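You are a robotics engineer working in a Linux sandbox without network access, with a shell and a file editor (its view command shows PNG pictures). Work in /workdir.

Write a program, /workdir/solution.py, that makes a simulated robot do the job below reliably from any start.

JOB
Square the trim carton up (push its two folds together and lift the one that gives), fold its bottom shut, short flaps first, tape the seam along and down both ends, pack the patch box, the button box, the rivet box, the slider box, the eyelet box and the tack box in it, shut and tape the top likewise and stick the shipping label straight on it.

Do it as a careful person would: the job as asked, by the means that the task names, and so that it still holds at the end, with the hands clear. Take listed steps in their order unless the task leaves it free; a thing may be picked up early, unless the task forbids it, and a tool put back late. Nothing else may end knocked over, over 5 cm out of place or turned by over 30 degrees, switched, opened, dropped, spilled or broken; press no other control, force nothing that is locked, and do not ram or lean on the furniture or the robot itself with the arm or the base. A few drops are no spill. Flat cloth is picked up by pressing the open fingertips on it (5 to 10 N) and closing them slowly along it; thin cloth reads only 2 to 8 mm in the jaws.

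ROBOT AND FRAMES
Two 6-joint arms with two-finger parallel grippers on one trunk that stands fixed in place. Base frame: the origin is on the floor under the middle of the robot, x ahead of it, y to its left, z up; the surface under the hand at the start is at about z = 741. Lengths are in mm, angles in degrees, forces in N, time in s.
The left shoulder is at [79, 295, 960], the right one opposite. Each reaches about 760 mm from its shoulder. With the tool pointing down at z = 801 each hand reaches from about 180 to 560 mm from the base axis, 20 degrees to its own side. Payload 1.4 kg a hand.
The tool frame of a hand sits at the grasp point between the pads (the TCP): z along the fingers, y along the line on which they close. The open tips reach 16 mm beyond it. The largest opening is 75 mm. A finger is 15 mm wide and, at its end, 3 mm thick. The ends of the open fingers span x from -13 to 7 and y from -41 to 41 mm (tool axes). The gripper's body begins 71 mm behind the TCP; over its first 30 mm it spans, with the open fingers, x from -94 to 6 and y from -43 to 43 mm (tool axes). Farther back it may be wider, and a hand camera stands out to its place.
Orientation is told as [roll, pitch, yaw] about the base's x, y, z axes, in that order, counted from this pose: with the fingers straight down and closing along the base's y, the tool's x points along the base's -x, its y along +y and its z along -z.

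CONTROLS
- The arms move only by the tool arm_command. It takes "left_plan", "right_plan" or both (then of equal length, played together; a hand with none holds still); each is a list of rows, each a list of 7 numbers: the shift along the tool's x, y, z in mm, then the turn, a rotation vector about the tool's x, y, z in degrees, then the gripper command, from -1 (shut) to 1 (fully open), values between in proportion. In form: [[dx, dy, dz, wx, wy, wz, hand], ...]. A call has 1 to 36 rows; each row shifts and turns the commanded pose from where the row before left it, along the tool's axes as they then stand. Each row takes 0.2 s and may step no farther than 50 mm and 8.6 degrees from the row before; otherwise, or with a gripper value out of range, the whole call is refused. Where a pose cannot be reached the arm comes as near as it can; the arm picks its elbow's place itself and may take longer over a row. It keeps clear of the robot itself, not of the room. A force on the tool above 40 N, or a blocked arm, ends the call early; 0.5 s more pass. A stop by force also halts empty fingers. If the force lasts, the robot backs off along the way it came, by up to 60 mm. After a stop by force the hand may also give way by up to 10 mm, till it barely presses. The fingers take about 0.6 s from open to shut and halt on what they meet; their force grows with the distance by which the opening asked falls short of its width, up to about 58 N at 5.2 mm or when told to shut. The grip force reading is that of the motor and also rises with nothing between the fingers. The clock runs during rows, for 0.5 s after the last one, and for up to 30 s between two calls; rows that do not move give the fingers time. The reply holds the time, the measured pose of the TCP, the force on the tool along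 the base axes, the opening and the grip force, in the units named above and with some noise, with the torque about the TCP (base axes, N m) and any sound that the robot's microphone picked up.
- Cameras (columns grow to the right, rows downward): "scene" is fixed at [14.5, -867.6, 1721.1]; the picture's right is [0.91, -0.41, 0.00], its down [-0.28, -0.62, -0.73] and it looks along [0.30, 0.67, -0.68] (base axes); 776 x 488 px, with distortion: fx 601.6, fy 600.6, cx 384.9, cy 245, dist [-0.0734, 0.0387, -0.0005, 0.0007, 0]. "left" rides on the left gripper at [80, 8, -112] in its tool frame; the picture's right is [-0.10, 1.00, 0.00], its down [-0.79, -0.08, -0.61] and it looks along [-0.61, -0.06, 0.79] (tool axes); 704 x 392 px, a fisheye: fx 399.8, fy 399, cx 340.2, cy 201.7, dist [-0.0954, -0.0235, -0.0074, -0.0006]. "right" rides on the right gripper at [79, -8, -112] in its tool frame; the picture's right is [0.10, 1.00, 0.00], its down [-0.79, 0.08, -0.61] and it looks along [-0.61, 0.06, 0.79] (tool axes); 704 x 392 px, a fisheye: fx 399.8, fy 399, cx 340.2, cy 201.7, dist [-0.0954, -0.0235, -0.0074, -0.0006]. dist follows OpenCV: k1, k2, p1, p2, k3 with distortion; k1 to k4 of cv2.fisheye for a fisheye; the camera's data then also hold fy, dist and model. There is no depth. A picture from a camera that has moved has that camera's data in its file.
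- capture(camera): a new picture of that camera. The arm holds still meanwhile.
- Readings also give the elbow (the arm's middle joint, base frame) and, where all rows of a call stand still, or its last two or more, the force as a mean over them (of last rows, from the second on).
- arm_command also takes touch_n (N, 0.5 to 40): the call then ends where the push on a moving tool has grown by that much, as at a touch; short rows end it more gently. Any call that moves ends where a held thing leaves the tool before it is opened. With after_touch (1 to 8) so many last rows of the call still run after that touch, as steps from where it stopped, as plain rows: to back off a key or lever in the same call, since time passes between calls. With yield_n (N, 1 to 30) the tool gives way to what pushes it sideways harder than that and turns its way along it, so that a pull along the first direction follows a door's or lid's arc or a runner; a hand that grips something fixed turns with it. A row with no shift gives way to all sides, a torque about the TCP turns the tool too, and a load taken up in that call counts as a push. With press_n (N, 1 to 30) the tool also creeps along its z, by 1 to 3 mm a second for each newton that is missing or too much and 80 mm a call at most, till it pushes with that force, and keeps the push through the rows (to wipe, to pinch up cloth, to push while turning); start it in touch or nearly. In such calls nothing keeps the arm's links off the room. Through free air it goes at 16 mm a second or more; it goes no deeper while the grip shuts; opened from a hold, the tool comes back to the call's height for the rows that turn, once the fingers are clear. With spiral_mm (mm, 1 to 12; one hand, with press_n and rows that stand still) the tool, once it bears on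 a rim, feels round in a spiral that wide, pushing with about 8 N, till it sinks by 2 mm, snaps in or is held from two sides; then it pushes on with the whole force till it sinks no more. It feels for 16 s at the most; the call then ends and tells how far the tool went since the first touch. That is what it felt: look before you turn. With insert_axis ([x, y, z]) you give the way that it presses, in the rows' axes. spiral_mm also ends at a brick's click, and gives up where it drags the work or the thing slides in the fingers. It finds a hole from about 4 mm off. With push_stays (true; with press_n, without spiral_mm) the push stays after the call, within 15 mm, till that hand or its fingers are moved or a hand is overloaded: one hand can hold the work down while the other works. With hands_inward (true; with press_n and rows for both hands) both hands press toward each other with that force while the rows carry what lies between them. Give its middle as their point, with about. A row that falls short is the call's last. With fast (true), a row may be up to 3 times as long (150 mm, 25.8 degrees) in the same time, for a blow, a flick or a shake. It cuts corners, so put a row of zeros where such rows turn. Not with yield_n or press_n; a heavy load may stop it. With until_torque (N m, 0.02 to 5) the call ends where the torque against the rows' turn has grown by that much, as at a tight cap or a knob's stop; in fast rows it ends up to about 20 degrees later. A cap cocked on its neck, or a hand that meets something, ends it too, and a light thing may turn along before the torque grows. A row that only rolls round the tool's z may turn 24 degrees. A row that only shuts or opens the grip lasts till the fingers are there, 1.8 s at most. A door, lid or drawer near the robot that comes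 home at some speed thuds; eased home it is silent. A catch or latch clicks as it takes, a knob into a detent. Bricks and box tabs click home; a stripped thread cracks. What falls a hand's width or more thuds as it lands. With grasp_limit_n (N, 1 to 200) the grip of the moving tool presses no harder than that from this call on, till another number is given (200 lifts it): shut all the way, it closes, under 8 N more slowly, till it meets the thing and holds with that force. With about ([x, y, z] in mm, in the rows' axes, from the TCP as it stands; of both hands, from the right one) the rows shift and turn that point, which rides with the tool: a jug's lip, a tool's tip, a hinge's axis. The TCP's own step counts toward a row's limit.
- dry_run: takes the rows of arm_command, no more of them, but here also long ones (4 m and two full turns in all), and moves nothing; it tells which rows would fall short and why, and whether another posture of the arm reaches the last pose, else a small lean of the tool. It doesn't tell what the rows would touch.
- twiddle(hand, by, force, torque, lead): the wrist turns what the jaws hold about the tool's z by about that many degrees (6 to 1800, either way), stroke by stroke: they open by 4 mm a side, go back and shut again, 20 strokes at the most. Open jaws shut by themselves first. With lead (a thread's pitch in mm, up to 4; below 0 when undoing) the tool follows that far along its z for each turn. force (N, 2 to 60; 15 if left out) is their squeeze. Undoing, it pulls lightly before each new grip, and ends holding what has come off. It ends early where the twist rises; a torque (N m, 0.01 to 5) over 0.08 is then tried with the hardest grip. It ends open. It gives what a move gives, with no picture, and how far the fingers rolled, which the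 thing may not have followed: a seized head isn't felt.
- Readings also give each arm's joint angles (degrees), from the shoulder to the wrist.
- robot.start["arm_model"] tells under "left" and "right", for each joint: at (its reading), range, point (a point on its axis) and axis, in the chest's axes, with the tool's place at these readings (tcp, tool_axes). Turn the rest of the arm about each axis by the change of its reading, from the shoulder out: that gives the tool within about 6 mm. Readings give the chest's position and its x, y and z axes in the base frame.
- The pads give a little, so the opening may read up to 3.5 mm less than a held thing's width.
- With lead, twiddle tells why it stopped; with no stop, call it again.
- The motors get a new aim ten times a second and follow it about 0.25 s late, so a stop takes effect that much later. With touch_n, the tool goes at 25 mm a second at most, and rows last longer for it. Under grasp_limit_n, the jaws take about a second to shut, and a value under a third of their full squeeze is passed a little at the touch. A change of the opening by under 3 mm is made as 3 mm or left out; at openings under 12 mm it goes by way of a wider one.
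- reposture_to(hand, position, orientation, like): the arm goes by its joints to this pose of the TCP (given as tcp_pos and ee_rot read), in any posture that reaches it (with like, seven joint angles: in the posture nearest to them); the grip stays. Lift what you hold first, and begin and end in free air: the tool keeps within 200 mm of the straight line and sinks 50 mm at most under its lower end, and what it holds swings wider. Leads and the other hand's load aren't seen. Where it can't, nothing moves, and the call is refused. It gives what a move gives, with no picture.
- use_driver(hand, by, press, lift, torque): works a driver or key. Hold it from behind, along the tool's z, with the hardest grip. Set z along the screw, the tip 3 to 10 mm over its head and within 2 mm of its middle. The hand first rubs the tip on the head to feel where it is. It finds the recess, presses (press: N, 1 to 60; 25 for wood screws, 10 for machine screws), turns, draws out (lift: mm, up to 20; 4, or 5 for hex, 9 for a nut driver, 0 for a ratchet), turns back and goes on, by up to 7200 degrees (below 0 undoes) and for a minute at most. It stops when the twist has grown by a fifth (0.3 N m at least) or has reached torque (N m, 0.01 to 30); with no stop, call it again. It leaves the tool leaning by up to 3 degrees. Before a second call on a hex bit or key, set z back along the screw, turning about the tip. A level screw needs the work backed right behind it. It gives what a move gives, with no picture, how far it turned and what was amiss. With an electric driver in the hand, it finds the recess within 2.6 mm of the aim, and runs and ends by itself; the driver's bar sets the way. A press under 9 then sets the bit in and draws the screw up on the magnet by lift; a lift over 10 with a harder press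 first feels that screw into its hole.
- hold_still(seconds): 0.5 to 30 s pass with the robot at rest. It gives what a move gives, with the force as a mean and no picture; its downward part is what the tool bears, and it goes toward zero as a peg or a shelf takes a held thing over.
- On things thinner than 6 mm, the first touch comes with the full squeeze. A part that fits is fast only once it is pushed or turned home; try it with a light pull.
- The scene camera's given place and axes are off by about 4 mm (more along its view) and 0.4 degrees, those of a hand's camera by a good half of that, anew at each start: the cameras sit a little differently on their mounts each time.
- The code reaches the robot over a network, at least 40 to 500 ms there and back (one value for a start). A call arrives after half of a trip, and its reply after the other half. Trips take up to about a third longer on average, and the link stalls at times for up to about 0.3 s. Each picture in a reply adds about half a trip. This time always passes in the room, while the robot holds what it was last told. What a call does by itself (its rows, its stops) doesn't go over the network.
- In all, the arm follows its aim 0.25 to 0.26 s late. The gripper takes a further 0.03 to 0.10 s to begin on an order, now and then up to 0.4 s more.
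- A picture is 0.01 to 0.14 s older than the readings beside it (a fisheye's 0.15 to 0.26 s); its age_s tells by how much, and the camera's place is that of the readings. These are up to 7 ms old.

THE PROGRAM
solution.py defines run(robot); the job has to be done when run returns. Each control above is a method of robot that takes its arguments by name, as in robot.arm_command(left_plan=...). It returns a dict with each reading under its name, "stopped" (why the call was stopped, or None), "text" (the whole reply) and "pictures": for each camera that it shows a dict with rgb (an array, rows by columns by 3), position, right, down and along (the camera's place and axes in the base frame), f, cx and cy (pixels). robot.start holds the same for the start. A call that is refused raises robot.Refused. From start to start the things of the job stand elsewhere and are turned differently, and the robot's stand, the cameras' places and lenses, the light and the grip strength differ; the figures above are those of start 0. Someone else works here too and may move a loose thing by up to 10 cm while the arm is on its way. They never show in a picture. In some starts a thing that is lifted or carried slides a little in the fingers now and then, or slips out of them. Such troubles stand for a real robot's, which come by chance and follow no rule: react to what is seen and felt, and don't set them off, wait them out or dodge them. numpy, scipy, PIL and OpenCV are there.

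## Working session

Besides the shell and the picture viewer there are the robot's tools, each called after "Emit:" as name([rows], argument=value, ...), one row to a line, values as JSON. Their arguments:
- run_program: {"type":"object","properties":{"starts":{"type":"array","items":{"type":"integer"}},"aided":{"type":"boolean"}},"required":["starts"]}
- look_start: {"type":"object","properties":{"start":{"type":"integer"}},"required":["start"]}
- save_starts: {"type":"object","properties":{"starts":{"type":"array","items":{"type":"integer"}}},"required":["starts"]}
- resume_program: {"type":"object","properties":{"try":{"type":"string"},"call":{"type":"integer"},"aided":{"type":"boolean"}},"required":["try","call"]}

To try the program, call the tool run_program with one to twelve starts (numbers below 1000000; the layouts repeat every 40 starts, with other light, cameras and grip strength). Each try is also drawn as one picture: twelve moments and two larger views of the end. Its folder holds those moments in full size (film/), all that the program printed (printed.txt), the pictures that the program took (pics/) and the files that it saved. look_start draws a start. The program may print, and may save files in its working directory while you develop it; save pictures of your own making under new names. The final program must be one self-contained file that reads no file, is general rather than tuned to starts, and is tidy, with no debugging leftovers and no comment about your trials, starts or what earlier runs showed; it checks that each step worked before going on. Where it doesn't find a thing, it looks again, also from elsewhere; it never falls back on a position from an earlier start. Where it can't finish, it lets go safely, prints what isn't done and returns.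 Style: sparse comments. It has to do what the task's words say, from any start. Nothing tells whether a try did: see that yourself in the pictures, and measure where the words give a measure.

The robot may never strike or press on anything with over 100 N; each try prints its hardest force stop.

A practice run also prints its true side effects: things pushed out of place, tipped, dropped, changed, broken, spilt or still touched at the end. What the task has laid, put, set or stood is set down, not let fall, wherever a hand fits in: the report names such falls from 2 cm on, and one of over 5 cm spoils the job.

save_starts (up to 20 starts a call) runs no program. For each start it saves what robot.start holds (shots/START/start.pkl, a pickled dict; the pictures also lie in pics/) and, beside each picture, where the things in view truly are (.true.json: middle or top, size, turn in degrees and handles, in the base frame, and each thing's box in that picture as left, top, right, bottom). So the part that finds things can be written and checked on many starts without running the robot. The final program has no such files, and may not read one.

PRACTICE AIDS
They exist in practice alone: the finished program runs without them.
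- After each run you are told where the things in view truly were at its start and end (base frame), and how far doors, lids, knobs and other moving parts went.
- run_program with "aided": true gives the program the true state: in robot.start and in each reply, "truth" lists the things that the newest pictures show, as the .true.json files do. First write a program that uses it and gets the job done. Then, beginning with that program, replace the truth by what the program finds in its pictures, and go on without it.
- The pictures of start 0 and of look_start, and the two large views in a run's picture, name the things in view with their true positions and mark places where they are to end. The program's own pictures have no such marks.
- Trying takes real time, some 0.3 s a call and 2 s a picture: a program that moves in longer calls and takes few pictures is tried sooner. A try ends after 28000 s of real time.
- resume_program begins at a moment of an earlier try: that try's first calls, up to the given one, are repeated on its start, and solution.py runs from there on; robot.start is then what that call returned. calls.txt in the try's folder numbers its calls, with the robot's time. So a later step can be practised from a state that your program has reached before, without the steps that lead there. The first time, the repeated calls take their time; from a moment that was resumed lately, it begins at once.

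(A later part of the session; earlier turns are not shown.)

```bash
cd /workdir && cat src/g_tape.py src/h_boxes.py src/i_label.py src/z_run.py
```

```text
    # ------------------------------------------------------------ the tape gun

    def look_for_gun(self, views=()):
        self.gun = self.look_for(GUN, partial(find_gun, table=self.table), "right", views)
        self.arms.room["gun"] = gun_blocks(*self.gun)

    def see_gun(self, guess):
        view = self.arms.picture("right")
        gun = fit_gun(view, guess)
        note("gun", keep=("gun", [view], guess), found=gun)
        if gun is None:
            raise Failed("the tape gun is not where it was")
        self.gun, self.arms.room["gun"] = gun, gun_blocks(*gun)

    def gun_room(self, flip, *guns):
        with self.arms.supposing(opening(60), "gun", "table"):
            return min(self.arms.ease("right", approach(gun_grip(gun, flip), 90, 40)) for gun in guns)

    def take_gun(self, flip):
        arms, self.handled = self.arms, GUN
        arms.travel(right=back(gun_grip(self.gun, flip), 90), grip=opening(60), still=2)
        self.see_gun(self.gun)
        gun, pose = self.gun, gun_grip(self.gun, flip)
        arms.reach("right", back(pose, 35), 2, 20)
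        self.see_gun(gun)
        if abs((self.gun[0] - gun[0]) @ gun[1][:, 1]) > 8 or norm(self.gun[0] - gun[0]) > 20:
            raise Failed("the tape gun has been moved")
        arms.room["gun"] = []
        arms.reach("right", pose, 2)
        if not 18 < arms.jaws("right", SHUT, grasp_limit_n=200) < 25:
            raise Failed("the tape gun is not in the fingers")
        self.gun, self.gun_home, self.gun_held, self.taken_at["right"] = gun, self.gun_home or gun, in_hand(pose, *gun), pose
        arms.holds["right"], arms.load["right"] = arms.width("right"), gun_spheres(self.gun_held)
        arms.weight["right"] = 4.4, self.gun_held[0] + self.gun_held[1] @ V(45, 15, 0)
        arms.go(right=raised(pose, 40), step=15)

    def put_gun(self, gun):
        arms = self.arms
        pose = holding(self.gun_held, *gun)
        arms.travel(right=raised(pose, 40), speed=0.7)
        arms.go(right=raised(pose, 3), step=12)
        arms.release("right")
        arms.go(right=pose, rows=4)
        arms.jaws("right", opening(60))
        arms.go(right=[back(pose, 90)] * 3)
        self.see_gun(gun)
        self.handled = None

    def regrip_spot(self):
        feeder, aside = self.arms.room["feeder"], self.taping_place()[0][1]
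        spots = itertools.product(range(270, 411, 20), range(-680, -419, 20), range(15, 76, 10))
        for x, y, yaw in sorted(spots, key=lambda spot: abs(spot[0] - 330) + abs(spot[1] + 470 - aside) / 2 + abs(spot[2] - 45)):
            gun = V(x, y, GUN_HEIGHT) + rz(yaw) @ EX * 35, rz(yaw)
            blocks = gun_blocks(*gun)
            if (self.table.holds(footprint(blocks[1:]), -8) and footprint(blocks)[:, 1].max() < aside - 225
                    and apart(blocks, feeder) > 22 and min(self.gun_room(flip, gun) for flip in (1, -1)) > 8):
                return gun
        raise Failed("there is no room to regrip the tape gun")

    def move_gun(self, goal, within):
        for _ in range(3):
            if self.gun_home and norm(self.gun[0] - goal[0]) < within and self.gun[1][:, 0] @ goal[1][:, 0] > cos(10):
                return
            self.take_gun(max((1, -1), key=lambda flip: min(self.gun_room(flip, self.gun, goal), 8)))
            self.put_gun(goal)
        raise Failed("the tape gun does not stay where it is put")

    def ready_gun(self):
        """Lays the gun down turned, so that it can be taken in the grip for taping."""
        self.move_gun(self.regrip_spot(), 20)

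    def return_gun(self):
        self.move_gun(self.gun_home, 24)

    def hold_flaps(self, plan):
        arms = self.arms
        arms.travel(left=plan.astride(50, 72, 85), grip=opening(72))
        self.carton.flaps[[0, 2]] = 90
        arms.room["carton"] = []
        arms.go(left=[plan.astride(50, gap, up, 0, force) for up, gap, force in ((50, 72, 2), (35, 62, 12), (18, 52, 15), (0, 48, 17))], step=10)
        self.expect(self.carton)

    def run_tape(self, plan):
        """Up the far end, along the seam and down the near end, where tilting the gun back cuts the tape."""
        arms = self.arms
        arms.travel(right=plan.gun(-140, 35, -3), speed=0.7, still=2)
        note("over the seam", self, roller=plan.roller, cams=SIDES)
        arms.go(right=[plan.gun(-175, 25, -3), plan.gun(-175, -50, -3)], step=15)
        plan.roll((-155, -56, -3), (-138, -56, -3, 2), (-136, -56, -3, 5), level=True)
        plan.roll((-136, -42, -3, 5, 1), (-136, -27, -3, 5, 1), (-136, -12, -2, 5, 1), (-136, -6, -1, 1.5, 1), (-135, 10, 1, 1, 0), (-122, 13, 3, 1, -2),
                  (-110, 12, 4, 1, -7), (-80, 12, 6, 1, -8), (-48, 12, 7, 1, -10))
        arms.go(left=[plan.astride(60, 48, 12), plan.astride(50, 0, 20, 52), plan.beside(0, 12), plan.beside(16)], step=12)
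        plan.roll((-10, 12, 9, 1, -8), (30, 12, 15, 1, -7), (65, 12, 24, 1, -7), (92, 12, 33, 1, -6), (108, 12, 40, 0, -5), (124, 10, 47, 0, -2))
        plan.roll((136, -4, 51), (136, -22, 52), (134, -22, 52, -2), (134, -24, 52, -5, -1), level=True)
        plan.roll((134, -36, 51, -6, -2), (134, -49, 50, -6, -2), (134, -62, 47, -6, -2))
        for lean in range(42, 17, -4):
            if plan.cut:
                break
            plan.roll((134, -62, lean, -4, -1))
        plan.roll((134, -62, lean), (155, -62, lean), (170, -40, lean))
        arms.go(left=plan.beside(0, 60))
        arms.travel(left=ASIDE)
        arms.go(right=[plan.gun(*row) for row in ((170, 0, 25), (160, 70, 25), (160, 120, 15))], step=15)

    def tape(self):
        if not self.taped or self.carton.flaps[[0, 2]].min() < 80:
            if self.gun_room(-1, self.gun) < 4:
                self.ready_gun()
            if self.carton.flaps[[0, 2]].min() < 40:
                self.fold_long_flaps()
            self.settle(*self.taping_place(), 22, 6)
            rest = self.gun
            self.take_gun(-1)
            plan = Taping(self.arms, self.carton, self.gun_held)
            self.hold_flaps(plan)
            self.run_tape(plan)
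            self.taped = plan.cut
            self.put_gun(rest)
        if self.watch().flaps[[0, 2]].min() < 80 or not self.taped:
            raise Failed("the tape does not hold the flaps")
        self.carton.flaps[[0, 2]], self.loose = 90, ()


    # ------------------------------------------------------------ the boxes

    def mind_boxes(self, but=None):
        self.arms.room["boxes"] = [box for name, box in self.boxes.items() if name != but]

    def look_for_box(self, name, views=()):
        """A box that shows only inside the open carton has fallen in and counts as packed."""
        room, is_open = self.arms.room, self.carton and self.carton.end[2] > 0.5
        others = room["leaflet"] + room["feeder"] + [(centre, R, half + 25) for centre, R, half in room["gun"]] + ([self.carton.body(), *self.carton.panels()] if is_open else [])

        def find(pictures):
            box = find_box(pictures, name, self.table, others, tipped=not views)
            return box or is_open and len(pictures) > len(SEARCH) and in_carton(pictures, name, self.carton)

        self.boxes.pop(name, None)
        self.mind_boxes()
        box = self.look_for(name, find, "left", views)
        note("%s found" % name, found=box)
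        if isinstance(box, tuple):
            self.boxes[name] = box
        self.mind_boxes()

    def see_box(self, s, name, guess, others=()):
        """Takes over where a box lies, from close by, and also some others if they show well."""
        view = self.arms.picture(s)
        box = fit_box(view, name, guess)
        note(name, keep=("box", [view], name, guess), found=box)
        if box is None:
            raise Failed("the %s is not where it was" % name)
        self.boxes[name] = on_table(box)
        for other in others:
            if showing([view], self.boxes[other][0], faces(box)):
                seen = fit_box(view, other, self.boxes[other], 0.45)
                if seen and (seen[2] == self.boxes[other][2]).all():
                    self.boxes[other] = on_table(seen)
                note(other, found=self.boxes[other])
        return box

    def grasp(self, s, name, how):
        """Shuts a hand on a box; returns the box's pose in the hand."""
        arms, box, self.handled = self.arms, self.boxes[name], name
        self.mind_boxes()
        self.park(OTHER[s])
        arms.travel(grip=OPEN, still=2, **{s: back(box_grip(box, *how), 85)})
        for others, ahead in ((self.neighbours([name]), 30), ((), 0)):
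            guess, box = box, self.see_box(s, name, box, others)
            self.mind_boxes(name)
            pose = box_grip(box, *how)
            with arms.supposing(OPEN, "table"):
                room = arms.ease(s, [pose, back(pose, 30)])
            if room < 0 or (box[2] != guess[2]).any() or norm((box[0] - guess[0])[:2]) > 10 + ahead / 2:
                raise Failed("the %s lies otherwise than planned for" % name)
            arms.reach(s, back(pose, ahead), 3 if ahead else 1, 15 + ahead / 6)
        arms.jaws(s, SHUT, grasp_limit_n=14)
        width = arms.jaws(s, SHUT)
        if not -5 < width - 2 * box[2][how[0]] < 3 + abs(how[3]) / 3:
            raise Failed("the %s is not in the fingers" % name)
        centre, R = in_hand(arms.pose(s), box[0], box[1])
        arms.holds[s], self.taken_at[s] = width - abs(how[3]) / 3, pose
        note("grasped %s %s w %.1f" % (name, how, width))
        return centre * V(1, 0, 1), R

    def pick(self, s, name, how):
        arms, held, half = self.arms, self.grasp(s, name, how), self.boxes[name][2]
        arms.load[s] = np.array([[*held[0] + held[1] @ ((half - 14) * V(i, j, -1)), 16] for i in (1, -1) for j in (1, -1)])
        arms.go(step=20, **{s: raised(arms.cmd[s], 50)})
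        return held

    def leave_box(self, s, name, goal):
        arms = self.arms
        arms.release(s)
        arms.jaws(s, OPEN)
        arms.go(**{s: [back(arms.cmd[s], 70)] * 3})
        self.see_box(s, name, goal)
        self.mind_boxes()
        self.handled = None

    def packing_grip(self, box):
        return self.arms.easiest("left", [(how, approach(box_grip(box, *how))) for how in ((1, 1, 0, 0, -10), (1, -1, 0, 0, -10))])

    def lay_flat(self, name):
        """Rolls a box that has tipped over back onto a broad side; tells whether a hand has room for that."""
        arms, box = self.arms, self.boxes[name]
        self.mind_boxes(name)
        for s, flip in itertools.product(SIDES, (1, -1)):
            way, goal = box_roll(box, flip)
            with arms.supposing(OPEN):
                room = arms.ease(s, [back(way[0], 85), *way, back(way[-1], 70)])
            if room > 5 and self.table.holds(footprint([goal])) and distance(footprint([goal]), arms.room["boxes"] + arms.room["carton"]) > 8:
                self.grasp(s, name, (0, flip, 40, 0))
                way, goal = box_roll(self.boxes[name], flip)
                arms.go(step=10, **{s: way[1:]})
                self.leave_box(s, name, goal)
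                return True
        return False

    def plan_shift(self, name, keep_free):
        """The hand, grip and goal that move a box to a free spot, best to one from which it can be packed; or None."""
        arms, box = self.arms, self.boxes[name]
        self.mind_boxes(name)
        others = np.array([b[0][:2] for b in arms.room["boxes"]] + [(0, 0)])
        grips = [(axis, flip, lean, twist) for twist in (0, 15, -15, 30, -30) for lean in (0, 15, 25, 35, 42, 50)
                 for axis in (1, 0) for flip in (1, -1) if axis or not twist or box[2][0] < 30]
        grips.sort(key=lambda how: 2 * (how[0] == 0 and box[2][0] > 30) + (how[2] > 45))
        grid = [V(x, y) for x in range(270, 641, 20) for y in range(100, 561, 20)]
        grid = [p for p in grid if self.table.holds(p + V((1, 1), (1, -1), (-1, 1), (-1, -1)) * 38) and norm(p - box[0][:2]) > 30
                and distance([V(*p, TABLE + 15)], arms.room["carton"] + arms.room["leaflet"]) > 50]

        def merit(spot):
            return min(np.linalg.norm(others - spot, axis=1).min(), 100) - abs(norm(spot - V(60, 300)) - 370) / 6 - abs(spot[1] - 380) / 20

        for s in SIDES:
            spots = sorted((p for p in grid if (not keep_free(p) if s == "left" else norm(p - V(60, -300)) < 660)), key=merit)[:-40:-2]
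            for how in grips:
                if arms.ease(s, approach(box_grip(box, *how)), 5) < 6:
                    continue
                for spot in spots:
                    goals = [goal for yaw in range(0, 360, 15) for goal in [box_at(box, spot, yaw)] if apart([goal], arms.room["boxes"]) > 12]
                    rooms = [arms.ease(s, approach(box_grip(goal, *how), 70), 7) for goal in goals]
                    ranked = [(min(room, max(self.packing_grip(goal)[0], 7.5)), k) for k, (room, goal) in enumerate(zip(rooms, goals)) if room > 8]
                    if ranked:
                        note("shift %s %s %s from %s to %s room %.0f" % (name, s, how, box[0][:2], spot, max(ranked)[0]))
                        return s, how, goals[max(ranked)[1]]
        return None

    def shift_one(self, names, keep_free):
        """Moves the first of these boxes that can be moved; tells whether there was one."""
        for name in names:
            with self.arms.supposing(OPEN):
                plan = self.plan_shift(name, keep_free)
            if plan:
                s, how, goal = plan
                pose = holding(self.pick(s, name, how), *goal[:2])
                self.arms.travel(**{s: raised(pose, 50)})
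                self.arms.reach(s, raised(pose, -2), step=20)
                self.leave_box(s, name, goal)
                return True
        return False

    def neighbours(self, names):
        return [other for other, box in self.boxes.items() if other not in names
                and min(norm(box[0] - self.boxes[name][0]) for name in names) < 150]

    def clear_work_area(self, must=True):
        for _ in range(14):
            names = sorted((name for name, box in self.boxes.items() if in_work_area(box[0])), key=lambda name: self.boxes[name][0][0])
            if not names or not self.shift_one(names + self.neighbours(names) * must, in_work_area):
                break
        self.mind_boxes()

    def make_room(self):
        self.clear_work_area(must=False)
        self.centre_flat_carton()
        self.clear_work_area()

    def pack(self, name):
        self.settle((392, 35), -15, 16, 5)
        for _ in range(6):
            if name not in self.boxes:
                return
            self.mind_boxes(name)
            tipped = self.boxes[name][2][2] > BOXES[name][2] / 2
            with self.arms.supposing(OPEN):
                room, how = self.packing_grip(self.boxes[name])
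            if room > 6 and not tipped:
                self.put_in(name, self.pick("left", name, how))
            elif not (tipped and self.lay_flat(name) or self.shift_one([name] + self.neighbours([name]), lambda spot: spot[1] < 250)):
                break
        raise Failed("the %s cannot be reached" % name)

    def put_in(self, name, held):
        arms, carton = self.arms, self.carton
        side, height, roll = SLOTS[name]
        half, out = BOXES[name] / 2, np.sign(side)
        floor = V(*carton.centre[:2], TABLE + 4)

        def over_slot(up):
            tilt, R = turn(carton.seam, roll * out), carton.R
            R = R @ rz(180) if holding(held, floor, R)[1][:, 0] @ carton.seam < 0 else R
            return holding(held, floor + EZ * (height + up) + carton.across * side + tilt @ (carton.across * out * half[1] + EZ * half[2]), tilt @ R)

        way = [(floor + EZ * z - carton.seam * (10 + 100 * tip) + carton.across * 6,
                axes(-EZ - (carton.seam + carton.across * 0.6) * tip, carton.seam)) for z, tip in ((240, 0.25), (160, 0), (85 + height * 0.9, 0))]
        arms.travel(left=way[0])
        arms.go(left=way[1:], step=25)
        arms.reach("left", over_slot(40), 3, tolerance=2)
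        arms.reach("left", over_slot(-1))
        arms.release("left")
        arms.jaws("left", opening(2 * half[1] + 7))
        arms.reach("left", back(over_slot(0), 28))
        arms.go(left=way[:0:-1], step=25)
        view = arms.picture("left")
        note("packed", self, keep=("packed", [view], name, carton))
        arms.go(left=way[0])
        if not in_carton([view], name, carton):
            raise Failed("the %s is not in the carton" % name)
        del self.boxes[name]
        self.handled = None
        if not self.boxes:
            self.watch()

    # ------------------------------------------------------------ the label

    def take_label(self):
        """Peels the label off the feeder; returns how far the fingers are turned from its short side."""
        arms = self.arms

        def way(side):
            return [label_grip(self.label, side, 25, off, up) for off, up in ((45, 10), (25, 0), (0, 0), (6, 14), (30, 50))]

        arms.room["feeder"] = feeder_blocks(self.label)[:1]
        arms.jaws("right", opening(28))
        side = arms.easiest("right", [(side, way(side)) for side in (0, 10, 20, -10, 30)], 14)[1]
        if side is None:
            raise Failed("the label is out of reach")
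        arms.travel(right=way(side)[0], still=2)
        view = arms.picture("right")
        label = fit_label(view, self.label, feeder=True)
        note("label", keep=("label", [view], self.label), found=label)
        if label is None:
            arms.room["feeder"] = feeder_blocks(self.label)
            self.label = self.look_for("label", partial(find_label, table=self.table), "right")
            raise Failed("the label is not where it was")
        self.label = label
        arms.reach("right", way(side)[1], 3)
        arms.reach("right", way(side)[2], 2)
        for grip in (opening(16), opening(10), opening(4)):
            arms.jaws("right", grip)
        arms.jaws("right", SHUT, grasp_limit_n=200)
        arms.go(right=way(side)[3:], step=6)
        return side

    def label_spot(self):
        """Across a long flap, clear of its edge."""
        carton = self.carton
        return carton.top() + carton.across * 40, np.column_stack([-carton.seam, -carton.across, EZ])

    def fingertip(self, label, u, v, up, force=0):
        """The command that puts the shut left hand over a point of the label."""
        at = (label[0] + label[1] @ V(u, v, 0) - self.carton.top()) @ self.carton.R
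        pose, tip = fingertips_astride(self.carton, at[0], 0, up, -at[1])
        return self.arms.bend("left", pose, -EZ * force, tip)

    def see_label(self):
        spot = self.label_spot()
        self.arms.travel(left=back(self.fingertip(spot, -9, 0, 0), 75), grip=SHUT, still=2)
        view = self.arms.picture("left")
        label = fit_label(view, spot)
        note("label", keep=("label", [view], spot), found=label)
        return label

    def lay_label(self):
        """The right hand lays the label on the carton, and slips out from under it while the left holds it down."""
        self.bring((420, 0), upright(-15))
        arms, spot = self.arms, self.label_spot()
        if self.label_tried and self.see_label():
            return
        side, self.label_tried = self.take_label(), True
        arms.travel(right=label_grip(spot, side, 35, -6, 50))
        arms.reach("right", label_grip(spot, side, 35, -6, 28), 3)
        arms.go(right=[label_grip(spot, side, 35, -5, 14), arms.bend("right", label_grip(spot, side, 35, -2, 3), -EZ * 3, TIP)], step=4)
        finger = partial(self.fingertip, self.see_label() or spot, -9, 0)
        arms.reach("left", finger(14), 2)
        arms.go(left=[finger(0, 7)] * 3, step=4)
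        arms.go(right=(*label_grip(spot, side, 35, -2, 6), opening(6)), rows=4)
        arms.go(right=[label_grip(spot, side, 35, off, up) for off, up in ((12, 7), (30, 10))], step=4)
        arms.go(right=label_grip(spot, side, 35, 60, 60), left=finger(14), step=12)
        arms.go(left=back(finger(0), 75))
        if not self.see_label():
            raise Failed("the label is not on the carton")

    def press_label(self):
        arms, label = self.arms, self.see_label()
        if label:
            finger = partial(self.fingertip, label)
            arms.reach("left", finger(-13, 0, 14), 2)
            for v in (0, 15, 30, -15, -30):
                arms.go(left=[finger(u, v, *how) for u in (-13, 0, 13) for how in ((12,), (0, 6), (0, 6), (12,))], step=9)
            arms.go(left=back(finger(0, 0, 12), 60))
            label = self.see_label()
        self.watch()
        if not label or abs(label[1][:, 0] @ self.carton.across) > sin(10):
            raise Failed("the label does not lie straight on the carton")


def steps(job):
    def shut(end):
        return [("fold the short %s flaps" % end, job.fold_short_flaps), ("fold the long %s flaps" % end, job.fold_long_flaps),
                ("tape the %s" % end, job.tape)]

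    return [("look the table over", job.survey), ("make room for the carton", job.make_room), ("square the carton up", job.square_up),
            ("stand it bottom up", job.stand_on_its_top), ("get the tape gun ready", job.ready_gun), *shut("bottom"),
            ("turn the carton over", job.turn_over), *(("pack the %s" % name, partial(job.pack, name)) for name in BOXES), *shut("top"),
            ("put the tape gun back", job.return_gun), ("lay the label on", job.lay_label), ("press the label down", job.press_label)]


def carry_out(job, step, tries=7):
    """Returns what went wrong last, if the step did not work in the end."""
    trouble = None
    for _ in range(tries):
        try:
            if trouble:
                job.recover()
            step()
            return None
        except (Failed, job.arms.robot.Refused) as error:
            trouble = str(error)
            note("TROUBLE", error=error)
    return trouble


def run(robot):
    job = Job(robot)
    todo = steps(job)
    for k, (what, step) in enumerate(todo):
        trouble = carry_out(job, step)
        if trouble:
            with suppress(Failed, robot.Refused):
                job.let_go()
                job.arms.travel(left=WATCH[0], right=WATCH[0], grip=OPEN)
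            print("Could not %s: %s." % (what, trouble))
            print("Not done: %s." % ", ".join(what for what, _ in todo[k:]))
            return
    print("The carton is packed, taped and labelled.")
```

```bash
cd /workdir && NOMOCK=1 python3 mk.py t1.py && wc -l solution.py && cat devlib.py && cat src/d_see.py | head -230
```

```text
2341 solution.py


# ======== dev only
import json, pickle, base64, traceback, time as _time
np.set_printoptions(suppress=True, linewidth=200, precision=1)
_LOG = open("log.txt", "w")
_print = print
def print(*a):
    _print(*a, file=_LOG, flush=True)
def I(v):
    return ",".join("%d" % round(x) for x in np.ravel(v))
KNOWN = ("taken","stopped","text","pictures","truth","time_s","chest position","chest axes")
REC = None
def freeze(job):
    a = job.arms
    d = {k: (type(v).__name__, dict(vars(v))) if type(v).__name__ in ("Carton", "Table") else ("", v) for k, v in vars(job).items() if k != "arms"}
    return base64.b64encode(pickle.dumps((d, a.error, a.weight, a.load, a.room, a.slack, a.holds, a.gain))).decode()
def thaw(job, text):
    a = job.arms; fixed = {k: a.room[k] for k in ("fixed", "table")}
    d, a.error, a.weight, a.load, a.room, a.slack, a.holds, a.gain = pickle.loads(base64.b64decode(text)); a.room.update(fixed)
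    for k, (cls, v) in d.items():
        if cls: o = object.__new__(globals()[cls]); o.__dict__.update(v); v = o
        setattr(job, k, v)
class Rec:
    def __init__(self, r):
        global REC; REC = self
        self._r, self.n, self.job = r, RESUME["n"] if RESUME else 0, None
        self.start, self.Refused = r.start, r.Refused
        self.mock = hasattr(type(r), "mock"); self.heard = []
        self.f = open("state.txt", "w"); self.cur = {t["name"]: t for t in r.start.get("truth", [])}; self.truth = dict(self.cur)
        if RESUME: self.start.update({k: v for k, v in RESUME["last"].items() if k not in r.start})
        self.start.setdefault("arm_model", MODEL); self.start.setdefault("chest position", [0, 0, 960])
    def write(self, out={}, stopped=(), step=None):
        a = self.job.arms
        cmd = {s: [a.sent[s][0].tolist(), a.sent[s][1].tolist()] for s in SIDES}
        for s in stopped: cmd[s] = [out[s + "_tcp_pos"], rpy(*out[s + "_ee_rot"]).tolist()]
        last = {k: v for k, v in {**a.last, **out}.items() if k.startswith(SIDES) or k == "time_s"}
        if not self.mock: self.f.write(json.dumps({"n": self.n, "step": step, "cmd": cmd, "grip": a.grip, "last": last, "job": freeze(self.job)}) + "\n"); self.f.flush()
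    def __getattr__(self, name):
        def call(**kw):
            out = getattr(self._r, name)(**kw); self.n += 1
            if name == "capture": self.cur = {t["name"]: t for t in out.get("truth", [])}; self.truth.update(self.cur)
            if out.get("stopped"): print("  STOP #%d" % self.n, out["stopped"][:150])
            for k in out:
                if "out of reach" in k: print("  SHORT #%d" % self.n, k[:5], str(out[k])[:200])
                if k not in KNOWN and not k.startswith("stop") and not k.startswith(SIDES) and not str(out[k]).replace("rip", "").strip(", ") == "": print("  KEY #%d" % self.n, k, str(out[k])[:200])
            self.write(out, [s for s in SIDES if out.get("stopped") and s + "_plan" in kw])
            return out
        return call
def mkjob(robot):
    r = Rec(robot); job = r.job = Job(r); a = job.arms
    if r.mock: robot.a, robot.rec = a, r
    if RESUME:
        a.sent = {s: (np.array(v[0]), np.array(v[1])) for s, v in RESUME["cmd"].items()}; a.grip = RESUME["grip"]
        thaw(job, RESUME["job"])
        a.correct(a.error)
    return job
def play(job, first, last=99):
    for k, (what, step) in enumerate(steps(job)):
        if first <= k <= last:
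            t = _time.time()
            try: trouble = carry_out(job, step)
            except Exception as e:
                if REC.mock: raise
                print("CRASH #%d" % REC.n, repr(e), where(e)); return False
            if trouble:
                print("FAILED #%d %s: %s" % (REC.n, what, trouble)); return False
            REC.write(step=k)
            print("== %d %s: call %d, t=%.0f (real %.0f)" % (k, what, REC.n, job.arms.last["time_s"], _time.time() - t))
    return True
def where(e):
    return ">".join("%s:%d" % (f.name, f.lineno) for f in traceback.extract_tb(e.__traceback__)[1:])
_picture = Arms.picture
def picture(self, camera):
    cam = _picture(self, camera); cam.truth, cam.n = dict(REC.cur), REC.n; return cam
Arms.picture = picture
def dump(kind, views, *args):
    if REC.mock: return
    vs = [{**vars(v), "rgb": cv2.imencode(".png", v.rgb)[1]} for v in views]
    args = [("Carton", vars(x)) if isinstance(x, Carton) else x for x in args]
    pickle.dump((kind, [{k: x for k, x in v.items() if k in ("rgb","p","R","f","c","k","fish","h","w","side","joints","mount","robot","truth","n","gain")} for v in vs], args), open("see_%03d_%s.pkl" % (REC.n, kind), "wb"))
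def seen(views):
    return {n: t for v in views for n, t in v.truth.items()}
def against(text, found, T):
    if not found: return " NONE"
    if found is True: return " in the carton"
    if isinstance(found, Carton):
        K = true_carton(T, found) if T else None
        return " " + show(found) + (" e %s %.1f sh %.0f fl %s" % (I(found.centre - K.centre), found.yaw - K.yaw, found.shear - K.shear, I((found.flaps - K.flaps)[:4])) if K else "")
    out = " %s %.0f" % (I(found[0]), heading(found[1][:, 0])) + (" h%d" % (2 * found[2][2]) if len(found) > 2 else "")
    name = "red tape gun" if text.startswith("gun") else "shipping label" if text.startswith("label") else " ".join(text.split()[:2])
    t = T.get(name)
    if t:
        c = V(*t["handles"][0]) + rz(t["yaw"]) @ EX * 65 if "gun" in name else V(*t["centre"])
        out += " e %s %.1f tilt %s" % (I((found[0] - c) @ found[1]), wrap(heading(found[1][:, 0]) - t["yaw"] - 90 * ("label" in name), 180), t.get("tilt"))
    return out
SUPPORT = []
def note(text, job=None, *frame, roller=None, cams=(), clamp=None, keep=None, found=0, check=None, error=None):
    if not text: return
    if text.startswith("   support"): SUPPORT.append(text.split()[-1]); return
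    if error:
        if REC.mock: raise error
        text += " %s %s" % (error, where(error))
    if keep: dump(*keep)
    if not isinstance(found, int) or found is True: text += against(text, found, seen(keep[1]) if keep else REC.truth if "found" in text else REC.cur)
    if check:
        T = seen(check); text += " table %d %d %d" % (job.table.near, job.table.left, job.table.right)
        for n, f in [("carton", job.carton), ("gun", job.gun), ("label", job.label), *job.boxes.items()]: text += "\n     " + n + against(n, f, T)
    elif job and not REC.mock:
        a = job.arms; C = job.carton
        if frame:
            pivot, right = frame
            for s in SIDES: pt = TIP if s == "left" or a.grip[s] < 0 else Squaring.PUSHER; P = a.point(s, pt) - pivot; F = a.force(s, pt); text += " | %s u%d h%d F %d,%d" % (s[0], P @ right, P[2], F @ right, F[2])
        if clamp:
            for s in SIDES: text += " | %s %s F %s" % (s[0], I(a.point(s, TIP)), I(a.force(s, TIP)))
        if roller is not None:
            text += " at %s F %s w %.1f" % (I((a.point("right", roller) - C.top()) @ C.R), I(a.force("right", roller) @ C.R), a.width("right")); G = a.pose("right")[1] @ job.gun_held[1]; text += " lean %.0f" % np.degrees(np.arctan2(-G[:, 0] @ C.seam, -G[2, 0]))
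        if SPY:
            for c in cams: dump("note", [a.picture(c)], text, C, job.gun_held)
            a.picture("scene")
        K = (SPY or text == "packed") and REC.cur and true_carton(REC.cur, C)
        if K:
            text += "  >" + show(K)
            if text.startswith("packed"): text += "".join("\n     %s %s %s" % (n, I((V(*t["centre"]) - K.centre) @ K.R), t["tilt"]) for n, t in REC.cur.items() if n in BOXES and norm((V(*t["centre"]) - K.centre)[:2]) < 120)
    if SUPPORT: text += " sup " + " ".join(SUPPORT); SUPPORT.clear()
    print("#%d" % REC.n, text)
SPY = False
def true_carton(T, like):
    """The true carton, labelled as near as possible to the carton 'like'."""
    names = ("front", "left", "back", "right")
    g = [v["now"] if "back" not in k else 180 - v["now"] for k, v in T.items() if k.endswith("wall") and k.startswith("trim")]
    g = g[0] if g else 90
    d = V(-cos(g), sin(g), 0) * 86.5
    L = {"front": -d, "back": d, "left": V(-121.5, 0, 0), "right": V(121.5, 0, 0)}
    d = V(cos(g), sin(g), 0) * 86.5; L["front"], L["back"] = -d, d
    A, B, W = [], [], []
    for n, t in T.items():
        k = n.split()
        if n == "trim carton": A.append(L["front"]); B.append(t["centre"])
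        elif n.startswith("trim carton") and k[-1] == "wall": A.append(L[k[2]]); B.append(t["centre"])
        elif n.startswith("trim carton") and k[-1] == "flap":
            A.append(L[k[2]] + EZ * (50.5 if k[2] in ("front", "back") else 47) * (1 if k[3] == "top" else -1)); B.append(t["pivot"])
    if len(A) < 3: return None
    A, B = np.array(A, float), np.array(B, float)
    best = None
    for sx in (1, -1):
        A2 = A * V(sx, 1, 1)
        r, e = Rot.align_vectors(B - B.mean(0), A2 - A2.mean(0))
        if best is None or e < best[0] - 1 or (sx == HAND and e < best[0] + 1): best = (e, r.as_matrix(), A2, sx)
    e, R, A2, sx = best
    c = B.mean(0) - R @ A2.mean(0)
    S = max((np.diag(s) for s in ((1, 1, 1), (-1, -1, 1), (1, -1, -1), (-1, 1, -1))), key=lambda S: np.trace(like.R.T @ R @ S))
    g = g if sx == 1 else 180 - g
    out = Carton(c, R @ S, g if S[2, 2] > 0 else 180 - g, like.flaps)
    for i, o in enumerate((-EY, EX, EY, -EX)):
        o = S @ o
        nm = "front" if o[1] < -.5 else "back" if o[1] > .5 else "right" if o[0] * sx > 0 else "left"
        for k, top in ((i, S[2, 2] > 0), (i + 4, S[2, 2] < 0)):
            t = T.get("trim carton %s %s flap" % (nm, "top" if top else "bottom"))
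            if t: out.flaps[k] = t["now"]
    out.err = e
    return out
HAND = 1
def show(C):
    return "C %s yaw %.0f up %s sh %.0f fl %s|%s" % (I(C.centre), C.yaw, I(C.R[2] * 100), C.shear, I(C.flaps[:4]), I(C.flaps[4:]))

def level(C):
    up = np.argmax(np.abs(C.R[2])); axis = np.cross(C.R[:, up] * np.sign(C.R[2, up]), EZ)
    R = from_rotvec(np.degrees(axis)) @ C.R
    return Carton(C.centre, R, C.shear, C.flaps)
LAYOUT = dict(near=[223,178,273,268,223,328,223,223,178,198,223,178,223,268,178,220,220,220,173,220], edge=[512,567,562,467,417,607,462,512,512,562,512,512,462,612,467,417,467,467,562,467], foot=[685,660,730,680,660,770,690,690,630,640,700,585,675,745,615,665,640,680,655,655],
  label=[(613,-339),(567,-272),(538,-352),(643,-463),(528,-514),(582,-309),(523,-462),(516,-414),(450,-415),(571,-299),(529,-416),(449,-405),(498,-456),(558,-303),(450,-465),(540,-513),(483,-465),(671,-459),(516,-362),(580,-399)])
MODEL = {'left': {'at': [14.68, 11.43, 0.0, 97.04, 71.39, 90.0, 14.83], 'range': [[-148.0, 173.0], [-88.0, 118.0], [0.0, 0.0], [2.0, 175.0], [-88.0, 88.0], [2.0, 178.0], [-118.0, 118.0]], 'point': [[60.0, 300.0, -40.9], [79.3, 294.9, 0.0], [79.3, 294.9, 0.0], [130.0, 281.6, 258.8], [373.1, 217.9, 238.0], [411.5, 207.9, 164.1], [373.4, 217.9, 128.7]], 'axis': [[0.0, 0.0, -1.0], [0.2535, 0.9673, 0.0], [0.0, 0.0, 0.0], [0.2535, 0.9673, 0.0], [0.2535, 0.9673, 0.0], [0.9673, -0.2535, 0.0024], [-0.0023, 0.0007, 1.0]], 'slides': [False, False, False, False, False, False, False], 'tcp': [329.7, 217.7, -2.4], 'tool_axes': [[-1.0, -0.0025, -0.0023], [-0.0025, 1.0, -0.0007], [0.0023, -0.0007, -1.0]]}, 'right': {'at': [44.82, 18.21, 0.0, 88.3, 73.09, 90.15, 44.75], 'range': [[-148.0, 173.0], [-88.0, 118.0], [0.0, 0.0], [2.0, 175.0], [-88.0, 88.0], [2.0, 178.0], [-118.0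, 118.0]], 'point': [[60.0, -300.0, -40.9], [74.2, -285.9, 0.0], [74.2, -285.9, 0.0], [132.7, -227.7, 250.8], [311.4, -50.2, 238.7], [339.8, -22.0, 165.0], [312.0, -49.7, 129.4]], 'axis': [[0.0, 0.0, 1.0], [-0.7049, 0.7093, 0.0], [0.0, 0.0, 0.0], [-0.7049, 0.7093, 0.0], [-0.7049, 0.7093, 0.0], [-0.7093, -0.7049, -0.0071], [0.0069, 0.0031, -1.0]], 'slides': [False, False, False, False, False, False, False], 'tcp': [268.9, -49.3, -1.9], 'tool_axes': [[-1.0, -0.0012, -0.0069], [-0.0012, 1.0, 0.0031], [0.0069, 0.0031, -1.0]]}}
def inspect(job, top=True):
    a, C = job.arms, job.carton
    for s, way in (("left", 1), ("right", -1)):
        at = C.top() + C.seam * way * 123 - EZ * 40; best = None
        for d, h, side, spin in itertools.product((140, 100, 60), (110, 170), (0, 60, -60, 120), (0, 40, -40, 80, -80, 120, -120)):
            q = a.gaze(s, at + C.seam * way * d + EZ * h + C.across * side, at, spin)
            if q is not None and a.kin[s].margin(q) > 5 and a.clearance({OTHER[s]: a.aim(OTHER[s]), s: q}, [s]) > 15: best = q; break
        if best is not None:
            a.travel(still=2, grip=OPEN, **{s: best}); dump("inspect", [a.picture(s)], C, way); a.travel(**{s: WATCH[0]})


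# ---------------------------------------------------------------- seeing

WOOD = V(150, 113, 72)
BINS = 12
# Hue, saturation and value ranges, in pictures that are balanced on the table's wood.
PAINTS = {"card": ((23, 39), (0.38, 2), (0, 2)), "wood": ((23, 39), (0.36, 0.68), (0.22, 2)), "tape": ((28, 38), (0.76, 2), (0.2, 2)),
          "white": ((-99, 399), (-1, 0.3), (0.5, 2)), "grey": ((-99, 399), (-1, 0.3), (0, 0.42)), "black": ((-99, 399), (-1, 0.7), (-1, 0.21)),
          "red": ((-15, 16), (0.5, 2), (0.1, 2)), "orange": ((18, 29), (0.74, 2), (0.15, 2)), "yellow": ((37, 54), (0.7, 2), (0.15, 2)),
          "green": ((62, 142), (0.33, 2), (0.08, 0.7)), "blue": ((192, 240), (0.42, 2), (0.08, 2)), "any": ((-99, 399), (-1, 2), (-1, 9))}
LAYER = {name: BINS + i for i, name in enumerate(PAINTS)}
BOX_PAINT = dict(zip(BOXES, ("black", "blue", "orange", "red", "green", "yellow")))


def hsv(rgb):
    h, s, v = np.moveaxis(cv2.cvtColor(np.float32(rgb / 255), cv2.COLOR_RGB2HSV), -1, 0)
    return (h + 40) % 360 - 40, s, v


def white_balance(views):
    pixels = np.vstack([view.rgb[::4, ::4][finger_mask(view)[::4, ::4] > 0] for view in views])
    h, s, v = hsv(pixels[None])
    return WOOD / np.median(pixels[((h > 18) & (h < 48) & (s > 0.28) & (s < 0.72) & (v > 0.2))[0]], 0)


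def blur(image, sigma):
    return cv2.GaussianBlur(image, (0, 0), sigma)


def edge_maps(rgb):
    """For each direction, how much a step or a dark line stands out from the texture around it."""
    light = blur(np.log(np.float32(rgb) + 14), 0.9)
    gy, gx = np.gradient(light, axis=(0, 1))
    (yy, _), (xy, xx) = map(np.gradient, np.gradient(blur(light.mean(2), 1.3)))
    y, x = np.mgrid[-5:6, -5:6]
    for angle in np.arange(BINS) * 180 / BINS:
        c, s = cos(angle), sin(angle)
        line = np.maximum(1 - np.abs(y * c - x * s), 0) * (np.hypot(x, y) < 5.7)
        line = np.float32(line / line.sum())
        step = cv2.filter2D(gy * c - gx * s, -1, line)
        ridge = cv2.filter2D(xx * s * s - 2 * xy * s * c + yy * c * c, -1, line)
        response = np.maximum(np.sqrt((step * step) @ np.full(3, 1 / 3, np.float32)), 3 * ridge)
        yield response / (response + 0.006 + 1.5 * cv2.blur(np.minimum(response, 0.03), (21, 21)))


def atlases(view):
    """A picture's edge and colour maps, one below the other, coarse and fine; 128 stands for no evidence."""
    rgb = view.rgb * np.float32(view.gain)
    clear = cv2.erode(finger_mask(view), np.ones((3, 3)), borderValue=0)
    for *centre, radius in view.robot:
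        ahead = (centre - view.p) @ view.R[:, 2]
        if ahead > radius:
            cv2.circle(clear, view.project(centre).astype(int).tolist(), int(1.2 * view.f[0] * radius / norm(centre - view.p)), 0, -1)
    coarse, fine = [], []
    for edges in edge_maps(rgb):
        spread = blur(cv2.dilate(edges, np.ones((5, 5))), 2)
        coarse.append(2 * (spread - cv2.blur(spread, (31, 31))))
        fine.append(2 * (blur(cv2.dilate(edges, np.ones((3, 3))), 1) - cv2.blur(edges, (21, 21))) - 0.25)
    channels = hsv(blur(rgb, 0.7))
    for name, ranges in PAINTS.items():
        within = [np.minimum(x - low, high - x) / soft for x, (low, high), soft in zip(channels, ranges, (3, 0.07, 0.05))]
        # Card looks like the table, so its colour can only speak against it.
        fine.append(np.clip(np.min(within, 0), -1, int(name != "card")))
        coarse.append(blur(fine[-1], 2))
    return [np.uint8(128 + 127 * np.clip(np.array(maps), -1, 1) * clear).reshape(-1, view.w) for maps in (coarse, fine)]


def evidence(view, level, local, layers):
    """What a picture's maps hold, from -1 to 1, at points given in the camera's frame."""
    if not hasattr(view, "maps"):
        view.maps = atlases(view)
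    u, v = np.moveaxis(view.local(local).astype(np.float32), -1, 0)
    v = np.where((v >= 0) & (v <= view.h - 1) & (local[..., 2] > 0), v + np.float32(layers * view.h), np.float32(-9))
    return (cv2.remap(view.maps[level], u, v, cv2.INTER_LINEAR, borderValue=128) - np.float32(128)) / 127


def hidden(eye, points, sheets):
    """Which points lie behind one of some flat rectangles."""
    centre, R, half = (np.array(a) for a in zip(*sheets))
    start, ends = np.einsum("bi,bij->bj", eye - centre, R)[:, None], (points - centre[:, None]) @ R
    share = start[..., 2:] / (start[..., 2:] - ends[..., 2:] + 1e-9)
    inside = (np.abs(start + (ends - start) * share)[..., :2] < half[:, None, :2] + 1).all(2)
    return (inside & (start[..., 2] * ends[..., 2] < 0) & (np.abs(ends[..., 2]) > 1)).any(0)


def faces(box):
    centre, R, half = box
    return [block(centre + R[:, i] * half[i] * way, np.roll(half, 2 - i) * V(1, 1, 0), np.roll(R, 2 - i, 1)) for i in range(3) for way in (1, -1)]


class Shape:
    """What a thing should look like: points on its edges, points of a known paint, and the sheets that hide them."""

    def __init__(self, centre, R, spacing, sheets=(), source=None):
        self.centre, self.R, self.spacing, self.sheets, self.source = V(*centre), R, spacing, list(sheets), source
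        self.rows = np.zeros((0, 8))

    def row(self, length):
        n = max(1, round(length / self.spacing))
        return (np.arange(n) + 0.5) / n * 2 - 1

    def dots(self, points, paint, weight=1.0, along=(0, 0, 0)):
        """Points of a paint, or with none, points on an edge that runs along."""
        rows = np.column_stack([points, np.broadcast_to(along, points.shape), np.tile([LAYER.get(paint, -1), weight], (len(points), 1))])
        self.rows = np.vstack([self.rows, rows])

    def outline(self, sheet, weight=1.0, paint=None):
        centre, R, half = sheet
        for i, way in itertools.product((0, 1), (1, -1)):
            self.dots(centre + R[:, i] * half[i] * way + np.outer(self.row(2 * half[1 - i]), R[:, 1 - i] * half[1 - i]), paint, weight, R[:, 1 - i])

    def fill(self, sheet, paint, weight=1.0, wider=1.5):
        centre, R, half = sheet
        grid = np.array(list(itertools.product(*(self.row(2 * h / wider) * h for h in half[:2]))))
        self.dots(centre + grid @ R[:, :2].T, paint, weight)

    def moved(self, shift, angle):
        T, centre = rz(angle), self.centre + shift
        out = Shape(centre, T @ self.R, self.spacing, [(centre + T @ (c - self.centre), T @ R, half) for c, R, half in self.sheets], self.source)
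        out.rows = np.column_stack([centre + (self.rows[:, :3] - self.centre) @ T.T, self.rows[:, 3:6] @ T.T, self.rows[:, 6:]])
        return out

    def probes(self, view):
        """The points that a picture can show, with the map to look each up in, and its weight."""
        rows = self.rows[~hidden(view.p, self.rows[:, :3], self.sheets)] if self.sheets else self.rows
        uv = view.project(rows[:, :3])
        du, dv = (view.project(rows[:, :3] + rows[:, 3:6]) - uv).T
        edge, angle, weights = rows[:, 6] < 0, np.arctan2(dv, du), rows[:, 7].copy()
        # Points that crowd in the picture, as on edges that fall on each other, count as one.
        places = np.column_stack([uv / 10, np.cos(2 * angle) * 2 * edge, np.sin(2 * angle) * 2 * edge])
        for layer in np.unique(rows[:, 6]):
            alike = rows[:, 6] == layer
            weights[alike] /= np.maximum(1 - cdist(places[alike], places[alike]), 0).sum(1)
        return rows[:, :3], np.where(edge, np.round(angle / math.pi * BINS) % BINS, rows[:, 6]), weights

    def scores(self, views, level=1, shifts=((0, 0, 0),), turns=(0,)):
        """The evidence for the shape, turned about the upright (rows) and shifted (columns)."""
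        total = np.zeros((len(turns), len(shifts)))
        for view in views:
            points, layers, weights = self.probes(view)
            moves = np.float32(shifts @ view.R)[:, None]
            for k, angle in enumerate(turns if len(points) else ()):
                local = np.float32(((points - self.centre) @ rz(angle).T + self.centre - view.p) @ view.R)
                total[k] += evidence(view, level, local + moves, layers) @ weights
        return total

    def support(self, views):
        """The mean evidence for the edges in sight, that for the paints, and the share of all points that is in sight."""
        rows = [(evidence(view, 1, ((points - view.p) @ view.R)[None], layers)[0], layers >= BINS, weights,
                 evidence(view, 1, ((points - view.p) @ view.R)[None], LAYER["any"])[0] > 0.5)
                for view in views for points, layers, weights in [self.probes(view)]]
        found, paint, weights, seen = map(np.concatenate, zip(*rows))
        return *(found[k] @ weights[k] / (np.abs(weights[k]).sum() + 1e-9) for k in (seen & ~paint, seen & paint)), seen.sum() / len(self.rows)

    def settled(self, views, steps):
        """The score and the shape after small level moves toward more evidence; steps of over 2 mm go by the coarse maps."""
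        shape, radius = self, np.linalg.norm(self.rows[:, :2] - self.centre[:2], axis=1).mean()
        for step in steps:
            shifts, turns = square(2, 1) * step, np.arange(-2, 3) * step * 45 / radius
            scores = shape.scores(views, int(step <= 2), shifts, turns)
            i, j = np.unravel_index(scores.argmax(), scores.shape)
            shape = shape.moved(shifts[j], turns[i])
        return scores.max(), shape


def square(reach, step):
    steps = np.arange(-(reach // step), reach // step + 1) * step
    return np.array([(x, y, 0) for x in steps for y in steps], float)


def best(pairs):
    return max(pairs, key=lambda pair: pair[0])[1]


def locate(shapes, views, shifts, turns, count=6, steps=(2.5, 1.5, 0.7)):
    """Of several shapes, the one that fits best, moved to where it does."""
    peaks = []
    for shape in shapes:
        scores = shape.scores(views, 0, shifts, turns)
        top = scores.max(0)
        for _ in range(count):
            k = top.argmax()
            peaks.append((top[k], shape, shifts[k], turns[scores[:, k].argmax()]))
            top = np.where(np.linalg.norm(shifts - shifts[k], axis=1) < shape.spacing, -np.inf, top)
    peaks.sort(key=lambda peak: -peak[0])
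    return best(shape.moved(shift, angle).settled(views, steps) for _, shape, shift, angle in peaks[:count])


def close_up(shapes, view, reach, turns):
    """Like locate, in one near picture; the thing's height is left free, as the hand's own may be a little off."""
    ray = unit(shapes[0].centre - view.p)
    shape = locate([shape.moved(ray * far, 0) for shape in shapes for far in (-9, 0, 9)], [view], square(reach, 2.5), turns, 6, (2.1, 1))
    return best(shape.moved(ray * far, 0).settled([view], (1, 0.5)) for far in np.arange(-6, 7, 1.5))


def sure(shape, views, edges, paint, share=0.15):
    """Whether the pictures bear a fitted shape out."""
    found = shape.support(views)
    note("   support %s" % I(V(*found) * 100))
    return found[0] > edges and found[1] > paint and found[2] > share


def showing(views, point, screens=()):
    """The pictures that show a point, the nearest first."""
    views = [view for view in views if evidence(view, 0, ((point - view.p) @ view.R)[None, None], LAYER["any"]) > 0.3]
    return sorted((view for view in views if not screens or not hidden(view.p, point[None], screens)), key=lambda view: norm(view.p - point))


# ---------------------------------------------------------------- seeing the carton

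def tape_band(carton, way=1, length=LONG):
    return block(carton.centre + carton.end * way * (HINGE[0] + 1.2), (length, 24, 0), carton.R)


def carton_shape(carton, spacing=8):
    panels = carton.panels()
    shape = Shape(carton.centre, carton.R, spacing, panels, carton)
    for k, panel in enumerate(panels):
        outward = unit(panel[0] - carton.centre) * (k < 4 or carton.flaps[k - 4] > 80)
        shape.fill((panel[0] + outward * 2, *panel[1:]), "card", 1, 3)
        if k < 4 or carton.flaps[[0, 2] if k < 8 else [4, 6]].min() < 85:
            shape.outline(panel)
    for way, k in ((1, 0), (-1, 4)):
        if carton.flaps[[k, k + 2]].min() >= 85:
            shape.outline(tape_band(carton, way))
            shape.outline(block(carton.centre + carton.end * way * HINGE[0], (LONG, SHORT, 0), carton.R))
    return shape
```

Emit:
run_program(starts=[0,1,2,3,4,5,6,7,8,9,11,15], aided=true)

```text
start 0: the simulator could not run this start; take another

start 1: the simulator could not run this start; take another

start 2: the simulator could not run this start; take another

start 3: the simulator could not run this start; take another

start 4: the simulator could not run this start; take another

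start 5: the simulator could not run this start; take another

start 6: the program did not end by itself; ended at 46 s after 30 calls; force stops 0; side effects: none; picture: runs/087_start6/film.png
truly, at the start (base frame, mm): patch box middle [575.0, 169.0, 758.0], turned 164.0 degrees; trim carton inside top [421.0, -66.0, 829.0], turned -113.0 degrees; button box middle [389.0, 138.0, 757.0], turned 0.0 degrees; rivet box middle [449.0, 224.0, 755.0], turned -52.0 degrees; slider box middle [294.0, 305.0, 755.0], turned 178.0 degrees; eyelet box middle [591.0, 302.0, 754.0], turned 178.0 degrees; tack box middle [679.0, 185.0, 754.0], turned 3.0 degrees; shipping label middle [523.0, -462.0, 815.0], turned -88.0 degrees; trim carton back bottom flap middle [309.0, -203.0, 753.0], turned to 0.0 degrees (shut 90.0, open 0.0); trim carton front bottom flap middle [376.0, -47.0, 743.0], turned to 0.0 degrees (shut 90.0, open 0.0); trim carton left bottom flap middle [393.0, -16.0, 750.0], turned to 0.0 degrees (shut 90.0, open 0.0); trim carton right bottom flap middle [299.0, -237.0, 746.0], turned to -0.0 degrees (shut 90.0, open 0.0); trim carton back wall middle [396.0, -240.0, 753.0], turned to 178.0 degrees (shut 90.0, open 0.0); trim carton left wall middle [476.0, -51.0, 750.0], turned to 2.0 degrees (shut 90.0, open 0.0); trim carton right wall middle [382.0, -272.0, 746.0], turned to 2.0 degrees (shut 90.0, open 0.0); trim carton back top flap middle [482.0, -276.0, 753.0], turned to 0.0 degrees (shut 90.0, open 0.0)
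truly, at the end (base frame, mm): patch box middle [575.0, 169.0, 758.0], turned 164.0 degrees; trim carton inside top [421.0, -66.0, 829.0], turned -113.0 degrees; button box middle [389.0, 138.0, 757.0], turned 0.0 degrees; rivet box middle [449.0, 224.0, 755.0], turned -52.0 degrees; slider box middle [294.0, 305.0, 755.0], turned 178.0 degrees; eyelet box middle [591.0, 302.0, 754.0], turned 178.0 degrees; tack box middle [679.0, 185.0, 754.0], turned 3.0 degrees; shipping label middle [523.0, -462.0, 815.0], turned -88.0 degrees; trim carton back bottom flap middle [309.0, -203.0, 753.0], turned to 0.0 degrees (shut 90.0, open 0.0); trim carton right bottom flap middle [299.0, -237.0, 746.0], turned to -0.0 degrees (shut 90.0, open 0.0); trim carton back wall middle [396.0, -240.0, 753.0], turned to 178.0 degrees (shut 90.0, open 0.0); trim carton front bottom flap middle [376.0, -47.0, 743.0], turned to 0.0 degrees (shut 90.0, open 0.0); trim carton left bottom flap middle [393.0, -16.0, 750.0], turned to 0.0 degrees (shut 90.0, open 0.0); trim carton right wall middle [382.0, -272.0, 746.0], turned to 2.0 degrees (shut 90.0, open 0.0); trim carton left wall middle [476.0, -51.0, 750.0], turned to 2.0 degrees (shut 90.0, open 0.0); trim carton back top flap middle [482.0, -276.0, 753.0], turned to 0.0 degrees (shut 90.0, open 0.0)
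truly, parts that move: trim carton back bottom flap turns from 90 (shut) to 0 (open) degrees: 0 at the start, 0 to 0 on the way, 0 at the end; trim carton front bottom flap turns from 90 (shut) to 0 (open) degrees: 0 at the start, 0 to 0 on the way, 0 at the end; trim carton left bottom flap turns from 90 (shut) to 0 (open) degrees: 0 at the start, 0 to 0 on the way, 0 at the end; trim carton right bottom flap turns from 90 (shut) to 0 (open) degrees: -0 at the start, -0 to -0 on the way, -0 at the end; trim carton back wall turns from 90 (shut) to 0 (open) degrees: 178 at the start, 178 to 178 on the way, 178 at the end; trim carton left wall turns from 90 (shut) to 0 (open) degrees: 2 at the start, 2 to 2 on the way, 2 at the end; trim carton right wall turns from 90 (shut) to 0 (open) degrees: 2 at the start, 2 to 2 on the way, 2 at the end; trim carton back top flap turns from 90 (shut) to 0 (open) degrees: 0 at the start, 0 to 0 on the way, 0 at the end

start 7: the simulator could not run this start; take another

start 8: the simulator could not run this start; take another

start 9: the simulator could not run this start; take another

start 11: the simulator could not run this start; take another

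start 15: the simulator could not run this start; take another
```

```bash
cd /workdir && ls -d runs/087* && ls -la runs/087_start6 && cat runs/087_start6/printed.txt runs/087_start6/log.txt; tail -3 runs/087_start6/calls.txt; free -m; df -h /workdir /tmp; nproc; uptime; cat /sys/fs/cgroup/memory.max /sys/fs/cgroup/memory.events 2>/dev/null; du -sh runs
```

```text
runs/087_start0
runs/087_start1
runs/087_start11
runs/087_start15
runs/087_start2
runs/087_start3
runs/087_start4
runs/087_start5
runs/087_start6
runs/087_start7
runs/087_start8
runs/087_start9
total 9728
drwxr-xr-x   4 agent agent    4096 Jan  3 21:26 .
drwxr-xr-x 148 agent agent    4096 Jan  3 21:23 ..
-rw-r--r--   1 agent agent     562 Jan  1  1970 calls.txt
drwxr-xr-x   2 agent agent    4096 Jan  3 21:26 film
-rw-r--r--   1 agent agent 1289407 Jan  1  1970 film.png
-rw-r--r--   1 agent agent     266 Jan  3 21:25 log.txt
drwxr-xr-x   2 agent agent    4096 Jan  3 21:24 pics
-rw-r--r--   1 agent agent       0 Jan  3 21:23 printed.txt
-rw-r--r--   1 agent agent 8403696 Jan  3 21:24 see_030_survey.pkl
-rw-r--r--   1 agent agent  119873 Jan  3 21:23 solution.py
-rw-r--r--   1 agent agent  116917 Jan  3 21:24 state.txt
#30 calibration: 5653 pairs, median miss 0.47 px
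#30 survey
#30 leaflet 660,-118,741 4
#30 patch box found 574,170,759 165 h36 e 1,0,1 0.9 tilt 0 sup 42,86,1001 35,91,237 28,85,229 27,30,369
#30 button box found 390,136,758 -1 h34 e 1,-1,1 -1.0 tilt 0 sup 25,42,341
28 45.3 s arm_command
29 45.4 s capture
30 45.6 s capture
               total        used        free      shared  buff/cache   available
Mem:            3984         315        3733          13         117        3668
Swap:              0           0           0
Filesystem      Size  Used Avail Use% Mounted on
/dev/vda        252G  3.7G   78G   5% /
/dev/vda        252G  3.7G   78G   5% /
2
 21:35:35 up 31 min,  0 users,  load average: 22.02, 24.41, 14.28
2.1G	runs
```

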